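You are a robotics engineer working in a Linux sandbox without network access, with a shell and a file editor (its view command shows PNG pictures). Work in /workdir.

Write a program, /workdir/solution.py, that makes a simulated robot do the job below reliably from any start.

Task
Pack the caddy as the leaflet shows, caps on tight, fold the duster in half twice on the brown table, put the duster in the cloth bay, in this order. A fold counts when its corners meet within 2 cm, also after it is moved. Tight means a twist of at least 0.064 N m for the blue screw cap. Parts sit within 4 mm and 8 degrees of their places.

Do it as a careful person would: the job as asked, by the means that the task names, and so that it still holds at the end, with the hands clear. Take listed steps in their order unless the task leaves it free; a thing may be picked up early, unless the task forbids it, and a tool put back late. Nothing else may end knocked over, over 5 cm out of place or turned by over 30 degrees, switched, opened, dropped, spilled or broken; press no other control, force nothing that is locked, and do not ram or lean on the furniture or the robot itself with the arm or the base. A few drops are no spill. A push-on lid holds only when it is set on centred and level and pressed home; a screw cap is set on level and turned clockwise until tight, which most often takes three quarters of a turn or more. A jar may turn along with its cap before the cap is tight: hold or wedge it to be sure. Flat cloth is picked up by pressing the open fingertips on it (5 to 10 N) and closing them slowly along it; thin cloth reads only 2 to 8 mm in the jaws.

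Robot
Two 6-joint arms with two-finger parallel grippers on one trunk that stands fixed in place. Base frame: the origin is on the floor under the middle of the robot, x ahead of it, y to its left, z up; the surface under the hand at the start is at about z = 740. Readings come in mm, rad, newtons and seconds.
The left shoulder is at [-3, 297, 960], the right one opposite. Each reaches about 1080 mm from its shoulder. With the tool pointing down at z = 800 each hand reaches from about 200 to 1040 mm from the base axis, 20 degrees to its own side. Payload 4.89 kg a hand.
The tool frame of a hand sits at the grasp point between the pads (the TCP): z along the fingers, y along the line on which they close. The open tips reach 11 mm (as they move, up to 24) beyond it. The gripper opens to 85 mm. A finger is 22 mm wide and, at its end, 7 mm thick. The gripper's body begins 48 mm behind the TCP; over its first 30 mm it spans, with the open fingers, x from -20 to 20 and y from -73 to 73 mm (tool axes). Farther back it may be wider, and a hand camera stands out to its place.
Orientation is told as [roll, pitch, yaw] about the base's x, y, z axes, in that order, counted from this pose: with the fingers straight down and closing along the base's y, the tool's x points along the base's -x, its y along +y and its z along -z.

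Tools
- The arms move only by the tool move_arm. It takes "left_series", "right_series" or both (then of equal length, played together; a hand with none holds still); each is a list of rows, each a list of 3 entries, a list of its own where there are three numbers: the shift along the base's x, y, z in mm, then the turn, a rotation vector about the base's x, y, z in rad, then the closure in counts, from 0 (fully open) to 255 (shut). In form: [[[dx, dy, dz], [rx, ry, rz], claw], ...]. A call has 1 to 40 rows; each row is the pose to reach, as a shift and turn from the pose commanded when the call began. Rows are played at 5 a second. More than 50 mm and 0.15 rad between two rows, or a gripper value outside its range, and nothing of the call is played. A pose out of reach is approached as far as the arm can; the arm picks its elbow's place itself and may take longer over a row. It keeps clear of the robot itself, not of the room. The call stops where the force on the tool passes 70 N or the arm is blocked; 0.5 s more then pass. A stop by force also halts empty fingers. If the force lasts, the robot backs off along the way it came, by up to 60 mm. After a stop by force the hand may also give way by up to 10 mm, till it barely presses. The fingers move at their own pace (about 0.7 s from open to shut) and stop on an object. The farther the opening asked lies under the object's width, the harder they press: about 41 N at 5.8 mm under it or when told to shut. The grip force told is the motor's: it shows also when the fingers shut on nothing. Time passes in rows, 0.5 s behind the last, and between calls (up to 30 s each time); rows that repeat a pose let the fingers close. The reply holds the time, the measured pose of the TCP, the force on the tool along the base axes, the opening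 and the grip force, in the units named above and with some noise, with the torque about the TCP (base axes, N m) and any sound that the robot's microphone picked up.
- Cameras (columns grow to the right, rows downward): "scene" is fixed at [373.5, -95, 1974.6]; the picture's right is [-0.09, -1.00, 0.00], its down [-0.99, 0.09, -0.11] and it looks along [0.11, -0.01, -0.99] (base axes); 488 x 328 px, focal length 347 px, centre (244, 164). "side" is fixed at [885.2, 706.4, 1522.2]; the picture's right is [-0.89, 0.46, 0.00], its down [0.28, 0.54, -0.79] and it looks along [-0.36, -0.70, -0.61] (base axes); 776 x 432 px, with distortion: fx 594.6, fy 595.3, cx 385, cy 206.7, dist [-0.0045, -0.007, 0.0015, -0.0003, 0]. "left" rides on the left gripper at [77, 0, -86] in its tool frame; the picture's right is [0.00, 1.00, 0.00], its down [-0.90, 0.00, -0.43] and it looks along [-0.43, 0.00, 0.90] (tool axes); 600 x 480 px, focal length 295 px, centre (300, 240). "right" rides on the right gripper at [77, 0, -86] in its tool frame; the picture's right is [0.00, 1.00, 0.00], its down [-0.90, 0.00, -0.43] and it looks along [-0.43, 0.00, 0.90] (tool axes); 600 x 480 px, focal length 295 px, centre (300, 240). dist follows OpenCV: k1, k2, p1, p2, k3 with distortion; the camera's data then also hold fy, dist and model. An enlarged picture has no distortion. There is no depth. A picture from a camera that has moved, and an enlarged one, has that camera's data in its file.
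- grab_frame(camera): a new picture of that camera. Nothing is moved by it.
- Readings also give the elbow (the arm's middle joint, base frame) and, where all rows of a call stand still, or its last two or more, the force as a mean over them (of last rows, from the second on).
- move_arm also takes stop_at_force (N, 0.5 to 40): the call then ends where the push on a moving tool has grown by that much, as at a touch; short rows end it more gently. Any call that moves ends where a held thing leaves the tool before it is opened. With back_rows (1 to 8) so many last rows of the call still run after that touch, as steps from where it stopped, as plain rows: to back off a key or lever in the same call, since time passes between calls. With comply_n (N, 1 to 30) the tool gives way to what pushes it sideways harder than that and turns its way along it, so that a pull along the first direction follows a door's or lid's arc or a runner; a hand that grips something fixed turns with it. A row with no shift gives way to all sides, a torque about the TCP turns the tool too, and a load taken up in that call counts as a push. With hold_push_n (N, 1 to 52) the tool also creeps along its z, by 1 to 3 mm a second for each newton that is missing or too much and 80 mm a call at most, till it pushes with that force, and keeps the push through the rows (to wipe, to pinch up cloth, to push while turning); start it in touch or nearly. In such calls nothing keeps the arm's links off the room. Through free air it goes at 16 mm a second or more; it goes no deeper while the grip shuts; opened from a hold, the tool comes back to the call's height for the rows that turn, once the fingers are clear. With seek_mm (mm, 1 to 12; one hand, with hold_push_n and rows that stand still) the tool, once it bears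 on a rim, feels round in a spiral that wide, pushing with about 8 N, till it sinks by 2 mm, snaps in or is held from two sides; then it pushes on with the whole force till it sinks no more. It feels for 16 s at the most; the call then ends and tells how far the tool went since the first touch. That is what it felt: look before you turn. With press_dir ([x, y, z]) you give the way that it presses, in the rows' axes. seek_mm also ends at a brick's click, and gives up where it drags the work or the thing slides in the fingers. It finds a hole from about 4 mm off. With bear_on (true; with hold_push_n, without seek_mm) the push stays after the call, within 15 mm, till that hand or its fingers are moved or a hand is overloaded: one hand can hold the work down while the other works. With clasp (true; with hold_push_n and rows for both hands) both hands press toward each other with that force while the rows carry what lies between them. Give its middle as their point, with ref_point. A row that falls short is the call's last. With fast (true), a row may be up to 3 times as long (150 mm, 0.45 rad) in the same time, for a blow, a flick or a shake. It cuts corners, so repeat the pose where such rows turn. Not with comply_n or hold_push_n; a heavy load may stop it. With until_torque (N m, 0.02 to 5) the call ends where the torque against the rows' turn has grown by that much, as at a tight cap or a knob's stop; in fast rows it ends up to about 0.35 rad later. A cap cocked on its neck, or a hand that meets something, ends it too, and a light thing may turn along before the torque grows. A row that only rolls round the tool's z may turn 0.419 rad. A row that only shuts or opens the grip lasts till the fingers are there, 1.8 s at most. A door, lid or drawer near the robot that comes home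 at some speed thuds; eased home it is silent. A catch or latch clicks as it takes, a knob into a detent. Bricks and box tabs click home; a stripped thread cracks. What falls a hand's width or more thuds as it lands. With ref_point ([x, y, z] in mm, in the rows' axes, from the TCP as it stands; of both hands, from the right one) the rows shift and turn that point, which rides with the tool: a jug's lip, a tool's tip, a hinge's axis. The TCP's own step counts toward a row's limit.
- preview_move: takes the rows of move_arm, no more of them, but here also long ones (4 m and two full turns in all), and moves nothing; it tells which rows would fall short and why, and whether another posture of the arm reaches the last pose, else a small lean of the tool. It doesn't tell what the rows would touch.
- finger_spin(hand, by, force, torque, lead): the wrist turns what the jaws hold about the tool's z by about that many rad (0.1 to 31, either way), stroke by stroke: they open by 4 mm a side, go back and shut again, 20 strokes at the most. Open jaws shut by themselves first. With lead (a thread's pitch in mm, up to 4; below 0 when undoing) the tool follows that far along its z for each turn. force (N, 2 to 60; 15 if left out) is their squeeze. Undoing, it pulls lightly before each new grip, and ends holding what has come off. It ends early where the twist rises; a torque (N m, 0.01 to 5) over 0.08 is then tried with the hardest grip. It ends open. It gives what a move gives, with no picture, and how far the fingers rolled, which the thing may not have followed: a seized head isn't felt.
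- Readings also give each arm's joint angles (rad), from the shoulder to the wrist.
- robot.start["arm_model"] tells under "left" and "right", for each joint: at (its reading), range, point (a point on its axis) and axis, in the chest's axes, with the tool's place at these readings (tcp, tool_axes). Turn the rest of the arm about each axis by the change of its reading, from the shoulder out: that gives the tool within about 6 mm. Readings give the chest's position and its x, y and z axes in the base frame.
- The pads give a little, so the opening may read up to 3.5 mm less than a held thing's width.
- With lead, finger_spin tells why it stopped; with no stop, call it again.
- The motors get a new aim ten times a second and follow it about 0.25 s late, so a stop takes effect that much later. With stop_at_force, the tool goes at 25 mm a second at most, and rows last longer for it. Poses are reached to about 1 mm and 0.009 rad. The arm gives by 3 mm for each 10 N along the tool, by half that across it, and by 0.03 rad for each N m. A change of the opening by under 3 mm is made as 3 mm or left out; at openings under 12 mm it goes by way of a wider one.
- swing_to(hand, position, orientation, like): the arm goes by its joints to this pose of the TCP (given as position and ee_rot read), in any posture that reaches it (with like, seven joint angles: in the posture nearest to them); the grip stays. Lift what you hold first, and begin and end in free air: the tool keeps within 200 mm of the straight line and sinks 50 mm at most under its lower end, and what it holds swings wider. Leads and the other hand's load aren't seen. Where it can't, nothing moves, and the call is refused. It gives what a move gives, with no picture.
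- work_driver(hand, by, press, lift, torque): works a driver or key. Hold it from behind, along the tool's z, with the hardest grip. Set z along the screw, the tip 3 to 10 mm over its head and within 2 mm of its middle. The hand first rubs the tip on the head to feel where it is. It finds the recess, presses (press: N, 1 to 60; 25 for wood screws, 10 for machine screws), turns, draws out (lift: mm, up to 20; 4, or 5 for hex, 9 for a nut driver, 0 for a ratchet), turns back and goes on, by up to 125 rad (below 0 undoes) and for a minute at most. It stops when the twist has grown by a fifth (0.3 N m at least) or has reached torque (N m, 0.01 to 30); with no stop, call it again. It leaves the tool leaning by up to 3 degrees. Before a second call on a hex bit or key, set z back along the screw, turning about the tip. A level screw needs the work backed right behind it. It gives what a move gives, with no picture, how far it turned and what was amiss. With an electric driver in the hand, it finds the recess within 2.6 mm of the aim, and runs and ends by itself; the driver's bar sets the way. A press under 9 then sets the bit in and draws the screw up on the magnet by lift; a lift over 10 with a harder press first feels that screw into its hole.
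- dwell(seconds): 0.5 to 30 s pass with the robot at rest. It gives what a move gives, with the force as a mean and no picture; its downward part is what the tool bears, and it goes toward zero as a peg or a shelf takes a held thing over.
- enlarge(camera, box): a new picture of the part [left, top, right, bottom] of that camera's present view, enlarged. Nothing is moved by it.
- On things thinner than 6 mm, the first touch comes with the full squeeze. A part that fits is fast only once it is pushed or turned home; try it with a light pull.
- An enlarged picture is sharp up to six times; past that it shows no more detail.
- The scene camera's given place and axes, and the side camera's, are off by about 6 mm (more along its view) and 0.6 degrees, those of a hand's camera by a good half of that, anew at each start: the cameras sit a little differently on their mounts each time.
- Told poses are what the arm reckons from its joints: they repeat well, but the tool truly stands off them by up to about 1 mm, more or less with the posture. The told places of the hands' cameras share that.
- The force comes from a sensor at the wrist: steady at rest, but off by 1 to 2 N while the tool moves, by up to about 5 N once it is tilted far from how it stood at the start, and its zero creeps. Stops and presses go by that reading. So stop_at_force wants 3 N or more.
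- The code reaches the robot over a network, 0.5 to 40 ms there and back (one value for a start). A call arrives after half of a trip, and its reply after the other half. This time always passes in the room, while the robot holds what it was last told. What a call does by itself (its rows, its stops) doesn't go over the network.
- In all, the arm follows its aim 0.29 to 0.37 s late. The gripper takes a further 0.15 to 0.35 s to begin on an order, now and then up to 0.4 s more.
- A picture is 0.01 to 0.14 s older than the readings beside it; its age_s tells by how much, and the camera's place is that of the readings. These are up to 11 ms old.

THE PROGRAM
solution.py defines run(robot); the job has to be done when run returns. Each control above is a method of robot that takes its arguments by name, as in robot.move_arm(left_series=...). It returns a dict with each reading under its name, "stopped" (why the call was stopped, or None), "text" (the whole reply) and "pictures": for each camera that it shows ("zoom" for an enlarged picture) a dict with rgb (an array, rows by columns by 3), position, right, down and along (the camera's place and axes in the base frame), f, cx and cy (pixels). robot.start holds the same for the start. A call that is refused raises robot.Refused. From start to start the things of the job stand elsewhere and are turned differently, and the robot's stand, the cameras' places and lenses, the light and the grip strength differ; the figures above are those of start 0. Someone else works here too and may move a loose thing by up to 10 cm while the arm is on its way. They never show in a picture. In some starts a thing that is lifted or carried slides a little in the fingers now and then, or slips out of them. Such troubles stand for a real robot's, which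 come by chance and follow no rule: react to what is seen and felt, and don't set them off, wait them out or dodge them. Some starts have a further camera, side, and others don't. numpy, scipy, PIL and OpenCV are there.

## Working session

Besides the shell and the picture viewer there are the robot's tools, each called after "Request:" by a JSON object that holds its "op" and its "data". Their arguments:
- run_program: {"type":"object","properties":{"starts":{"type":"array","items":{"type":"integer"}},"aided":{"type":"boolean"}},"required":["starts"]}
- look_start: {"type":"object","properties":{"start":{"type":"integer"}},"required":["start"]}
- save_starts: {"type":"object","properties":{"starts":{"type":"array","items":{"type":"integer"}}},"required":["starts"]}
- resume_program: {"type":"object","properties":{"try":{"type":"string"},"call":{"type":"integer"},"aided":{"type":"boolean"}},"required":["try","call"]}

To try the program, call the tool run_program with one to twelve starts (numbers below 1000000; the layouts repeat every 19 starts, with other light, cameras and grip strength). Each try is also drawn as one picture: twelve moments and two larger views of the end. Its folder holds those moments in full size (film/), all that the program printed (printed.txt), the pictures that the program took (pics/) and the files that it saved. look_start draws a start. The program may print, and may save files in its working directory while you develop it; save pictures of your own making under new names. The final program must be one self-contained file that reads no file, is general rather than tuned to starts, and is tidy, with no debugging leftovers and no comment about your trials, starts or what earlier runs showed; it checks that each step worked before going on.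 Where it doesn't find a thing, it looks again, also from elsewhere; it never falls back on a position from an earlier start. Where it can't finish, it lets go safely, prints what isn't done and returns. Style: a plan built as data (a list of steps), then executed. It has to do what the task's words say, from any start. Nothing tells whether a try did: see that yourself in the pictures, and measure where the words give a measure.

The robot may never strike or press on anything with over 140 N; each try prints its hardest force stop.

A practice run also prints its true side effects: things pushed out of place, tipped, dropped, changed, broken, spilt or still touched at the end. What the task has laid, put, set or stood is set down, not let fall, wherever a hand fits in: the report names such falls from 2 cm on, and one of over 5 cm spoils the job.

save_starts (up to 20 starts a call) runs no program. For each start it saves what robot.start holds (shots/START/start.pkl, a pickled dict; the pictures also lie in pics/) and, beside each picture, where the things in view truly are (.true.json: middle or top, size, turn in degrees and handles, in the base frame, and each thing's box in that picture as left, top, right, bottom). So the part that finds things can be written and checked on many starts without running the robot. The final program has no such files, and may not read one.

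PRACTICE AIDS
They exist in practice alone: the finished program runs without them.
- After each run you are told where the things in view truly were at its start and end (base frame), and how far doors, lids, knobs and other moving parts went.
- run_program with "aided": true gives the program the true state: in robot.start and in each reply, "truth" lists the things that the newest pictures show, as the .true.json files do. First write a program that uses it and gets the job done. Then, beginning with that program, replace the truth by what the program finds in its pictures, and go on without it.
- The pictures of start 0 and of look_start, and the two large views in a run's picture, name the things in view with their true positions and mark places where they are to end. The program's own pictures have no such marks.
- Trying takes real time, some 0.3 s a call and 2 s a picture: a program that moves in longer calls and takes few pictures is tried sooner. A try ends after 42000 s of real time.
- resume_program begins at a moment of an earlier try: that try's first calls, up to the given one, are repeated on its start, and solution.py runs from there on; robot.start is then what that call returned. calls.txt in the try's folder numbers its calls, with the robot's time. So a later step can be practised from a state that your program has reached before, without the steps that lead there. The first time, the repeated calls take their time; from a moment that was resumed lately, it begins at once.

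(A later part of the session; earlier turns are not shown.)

View /workdir/runs/075_start137/film.png

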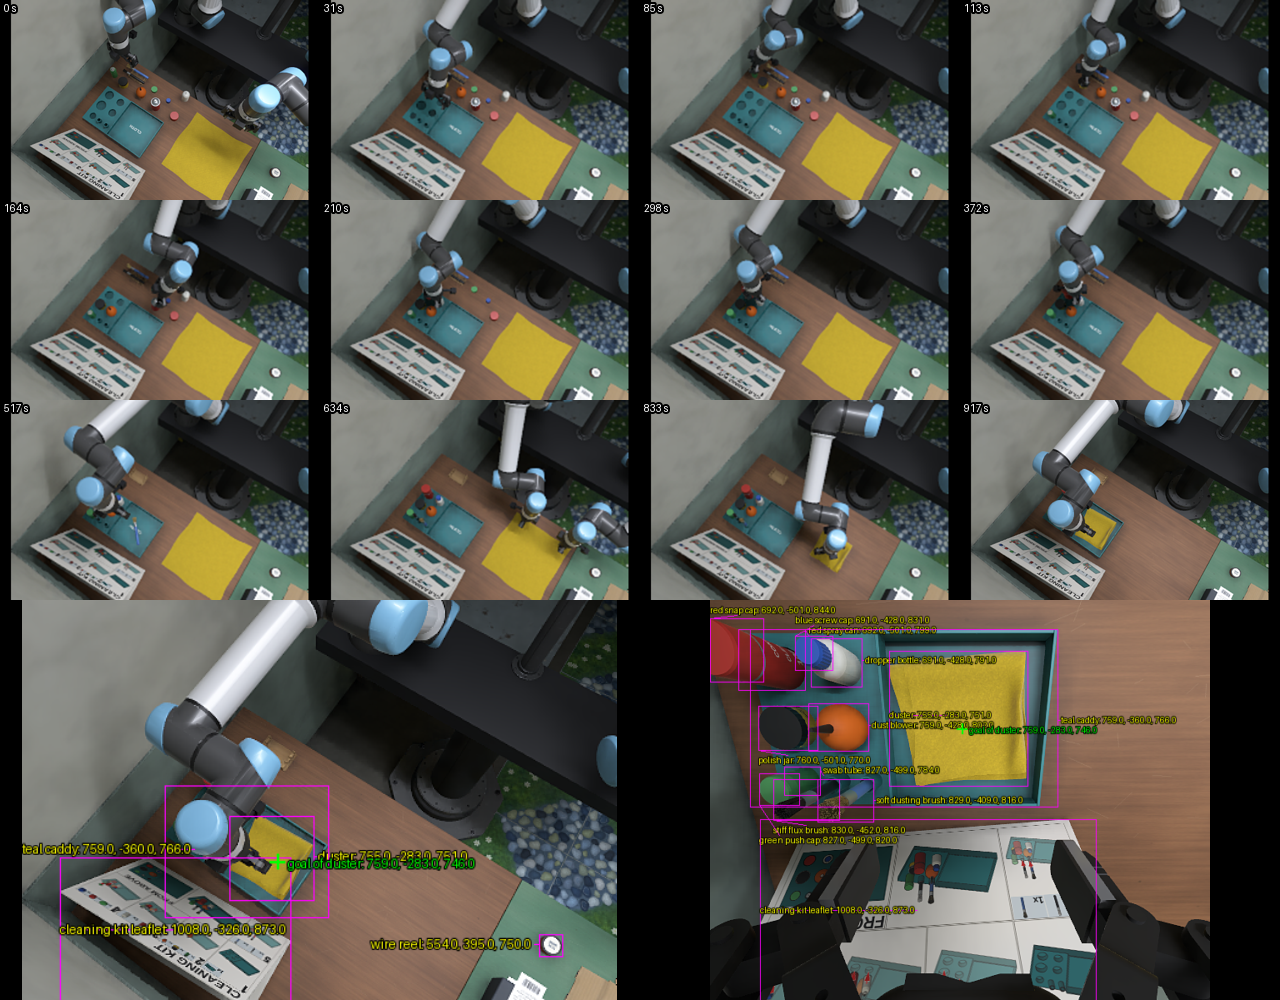

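```bash
cd /workdir && sed -n 1560,1625p solution.py; echo ......; grep -n -i "truth\|start [0-9]\|trial\|earlier run\|debug\|TODO\|pickle\|import " solution.py; echo ......; tail -120 solution.py; cmp solution.py runs/075_start148/solution.py && echo "same as tried"
```

```text
        return poses[:max(int(np.argmin(np.r_[free, False])) - 3, 0)]

    def regrip_cap(self, goal):
        """Let go of the screw cap, turn back, and grip it again, well above the bottle's shoulder."""
        hand, cap = self.right, self.parts[self.held]
        hand.ease()
        hand.set_opening(cap.width + 9)
        hand.go(Pose(goal.p + EZ * (CAP_TOE + finger_reach(cap.width)), hand.pose.R), step=6)
        hand.follow(self.stroke(goal.p, 1))
        hand.set_opening(0, 5)
        self.check_hold()

    def twist_cap(self, poses, torque):
        """Turn the cap through the poses. Tells whether the twist has reached a torque.

        The push keeps the bottle from turning along, yet lets the fingers keep their hold on the cap.
        """
        hand = self.right
        push = float(np.clip(0.45 * hand.grip_force, 8, 16))
        hand.push(push, 3)
        return "torque" in (hand.follow(poses, hold_push_n=push, until_torque=torque) or "")

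    def tighten(self, goal):
        """Turn on slowly, as far as the bottle's own hold allows. Tells whether the twist is well over TIGHT then."""
        hand = self.right
        for torque in (3 * TIGHT, 1.5 * TIGHT):
            self.regrip_cap(goal)
            if self.twist_cap([hand.pose.turned(turn(-EZ * 0.04 * i), goal.p) for i in range(1, 16)], torque):
                return hand.tips[2] > goal.p[2]  # any lower, and they may have borne on the bottle
        return False

    def screw_cap(self, name, onto, height):
        """Screw a cap on until it is tight, and feel that it is home."""
        cap = self.parts[name]
        if cap.packed:  # it sits on the bottle already
            goal = cap.pose
            self.travel(self.placement(name, self.hold, goal)[0].raised(cap.shape.height + 20), cap.width + 9)
            self.held = name
            self.regrip_cap(goal)
        else:
            goal = self.bring_cap(name, onto, height, (0,))
        try:
            for _ in range(MOST_STROKES):
                tight = self.twist_cap(self.stroke(goal.p, -1), 1.2 * TIGHT) and self.tighten(goal)
                if tight:
                    break
                self.regrip_cap(goal)
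        finally:
            self.let_go(goal)
            cap.packed = True
        proud = self.feel_top(goal.out(EZ * cap.shape.height))
        self.lift_off()
        if not tight or proud > 2 or not self.confirm(name):
            raise Failed(f"the {name} is not home and tight")

    def recover(self):
        """After a step has gone wrong: put down what is still held, and get the hand out of the way."""
        hand = self.right
        hand.ease()
        if self.held:
            part, name = self.parts[self.held], self.held
            try:
                self.check_hold()
                hand.go(hand.pose.raised(25), step=12)
                self.set_down(self.origin)
            except Failed:
......
6:import itertools
7:import math
8:from dataclasses import dataclass, field
10:import cv2
11:import numpy as np
12:from scipy.optimize import least_squares
13:from scipy.spatial.transform import Rotation
457:        """For each trial move of the pose, how much of the contour then lies on edges."""
......
    def tow(self):
        """Draw the duster by its held corners along the bay's diagonal, into the bay's far right corner."""
        hand, bay = self.right, self.bay
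        start, end = hand.pose.out(EZ * finger_reach(0)), bay.out(TOW_END)
        controls = np.array([start, bay.out((self.table.into(start)[0] + 10, 75, 0)), end - bay.R @ (160, -160, 0), end])
        t = np.linspace(0, 1, 400)[:, None]
        curve = sum(math.comb(3, i) * t ** i * (1 - t) ** (3 - i) * point for i, point in enumerate(controls))
        along = np.r_[0, np.cumsum(np.linalg.norm(np.diff(curve, axis=0), axis=1))]
        curve[:, 2] = np.interp(along, (0, 70, along[-1] - 90, along[-1]), (start[2], *[self.table_z + TOW_HEIGHT] * 2, end[2]))
        last, poses = self.tool_in_bay(end), []
        for s in smooth(np.linspace(0, 1, 65)[1:]) * along[-1]:
            upright = turn(smooth(min(s / 100, 1)) * rotvec(self.table.R @ DOWN @ hand.pose.R.T)) @ hand.pose.R
            R = turn(smooth(np.clip((s - 40) / (0.6 * along[-1]), 0, 1)) * rotvec(last @ DOWN.T @ self.table.R.T)) @ upright
            poses.append(on_pad(curve[np.searchsorted(along, s - 1e-6)], R, 0))
        together([hand], [poses[:40]])
        together([hand], [poses[40:] + poses[-1:]])

    def stow_duster(self):
        """Take the duster by its four corners, and lay it in the cloth bay."""
        hand = self.right
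        if not self.caddy_in_place(self.look_from(*CADDY_VIEWS[0]), self.things()):
            self.find_caddy_again()
        sheet = self.line_up((SIDE / 2, SIDE / 2, 4), lambda s: self.corner_grip(s, s.near_right),
                             LAST_OVERHANG, self.lane + 40, (15, 3.5))
        self.hook(hand, *self.hook_poses(hand, sheet, LAST_BITE))
        self.tow()
        hand.set_opening(36)
        hand.go(hand.pose.shifted(self.bay.R @ (10, 0, 25)), step=6)
        hand.go(hand.pose.raised(130))
        self.duster_at = self.bay.p

    def pat_corners(self):
        """Press the duster's loose corners down, since a ripple may hold the top one up."""
        sheet = self.find_duster(SIDE / 2, SIDE / 2, 10)
        point = self.bay.out((*np.clip(self.bay.into(sheet.far_right)[:2] + PAT_INSET, -75, 75), 8))
        hands = self.touch_down(sheet, [(self.right, point, self.tool_in_bay(point + 6 * EZ))], 0.0)
        shift_together(hands, 90 * EZ, 15)

    def check_bay(self):
        """See that the duster lies within the bay's rim."""
        sheet = self.find_duster(SIDE / 2, SIDE / 2, 10)
        if np.abs(self.bay.into(sheet.outline)[:, :2]).max() > CADDY.HALF_X + 8:
            raise Failed("the duster does not lie within the bay")

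    def recover(self):
        """After a step has gone wrong: let go of the cloth, or put down the part that is held, and get clear."""
        if self.table is None:
            return
        if not self.held:
            for hand in self.hands:
                hand.set_opening(max(hand.opening, 20.0))
            self.park_left()
        super().recover()


# ---------------------------------------------------------------------------------------- plan

CONTAINERS = {"swab tube": "far right", "polish jar": "middle right", "dust blower": "middle left",
              "spray can": "near right", "dropper bottle": "near left"}

#       what is to be done, the method that does it, its arguments
PLAN = [
    ("find the things", "survey", ()),
    ("make room for the hand", "make_room", (CONTAINERS,)),
    *((f"stand the {name} in its pocket", "seat", (name, seat)) for name, seat in CONTAINERS.items()),
    ("press the green cap on the swab tube", "push_cap", ("green cap", "swab tube", 66.0)),
    ("press the red cap on the spray can", "push_cap", ("red cap", "spray can", 83.0)),
    ("screw the blue cap on the dropper bottle", "screw_cap", ("blue cap", "dropper bottle", 75.0)),
    ("stand the black brush in the right socket", "seat", ("black brush", "right socket")),
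    ("stand the blue brush in the left socket", "seat", ("blue brush", "left socket")),
    ("find the duster and the table's end", "measure_table_end", ()),
    ("fold the duster in half", "first_fold", ()),
    ("turn the duster lengthwise", "turn_strip", ()),
    ("fold the duster in half again", "second_fold", ()),
    ("turn the duster's corners to the table's edge", "turn_square", ()),
    ("lay the duster in the cloth bay", "stow_duster", ()),
    ("pat the duster's corners flat", "pat_corners", ()),
    ("see that the duster lies within the bay", "check_bay", ()),
]
IN_ANY_ORDER = ("seat", "push_cap", "screw_cap")  # one of these may go ahead while an earlier one is blocked
ATTEMPTS = 4


def attempt(worker, method, *arguments):
    """Run a step once. Gives what went wrong, or None."""
    try:
        getattr(worker, method)(*arguments)
    except (Failed, ValueError, worker.robot.Refused) as trouble:
        return trouble
    return None


def carry_out(worker, plan):
    """Work through the steps, trying again where one fails. Gives those that are not done."""
    to_do, blocked, failures = list(plan), [], []
    while to_do:
        step = next((step for step in to_do if step not in blocked), None)
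        if step is None or (blocked and step[1] not in IN_ANY_ORDER) or failures.count(step) == ATTEMPTS:
            break
        what, method, arguments = step
        trouble = attempt(worker, method, *arguments)
        if trouble is None:
            to_do.remove(step)
            blocked.clear()
            continue
        print(f"Could not {what}: {trouble}.")
        if isinstance(trouble, Blocked):
            blocked.append(step)
        else:
            failures.append(step)
            attempt(worker, "recover")
    return to_do


def run(robot):
    not_done = carry_out(Folder(robot), PLAN)
    if not_done:
        print("Not done: " + "; ".join(what for what, _, _ in not_done) + ".")
    else:
        print("The caddy is packed, and the duster lies folded in the cloth bay.")
same as tried
```

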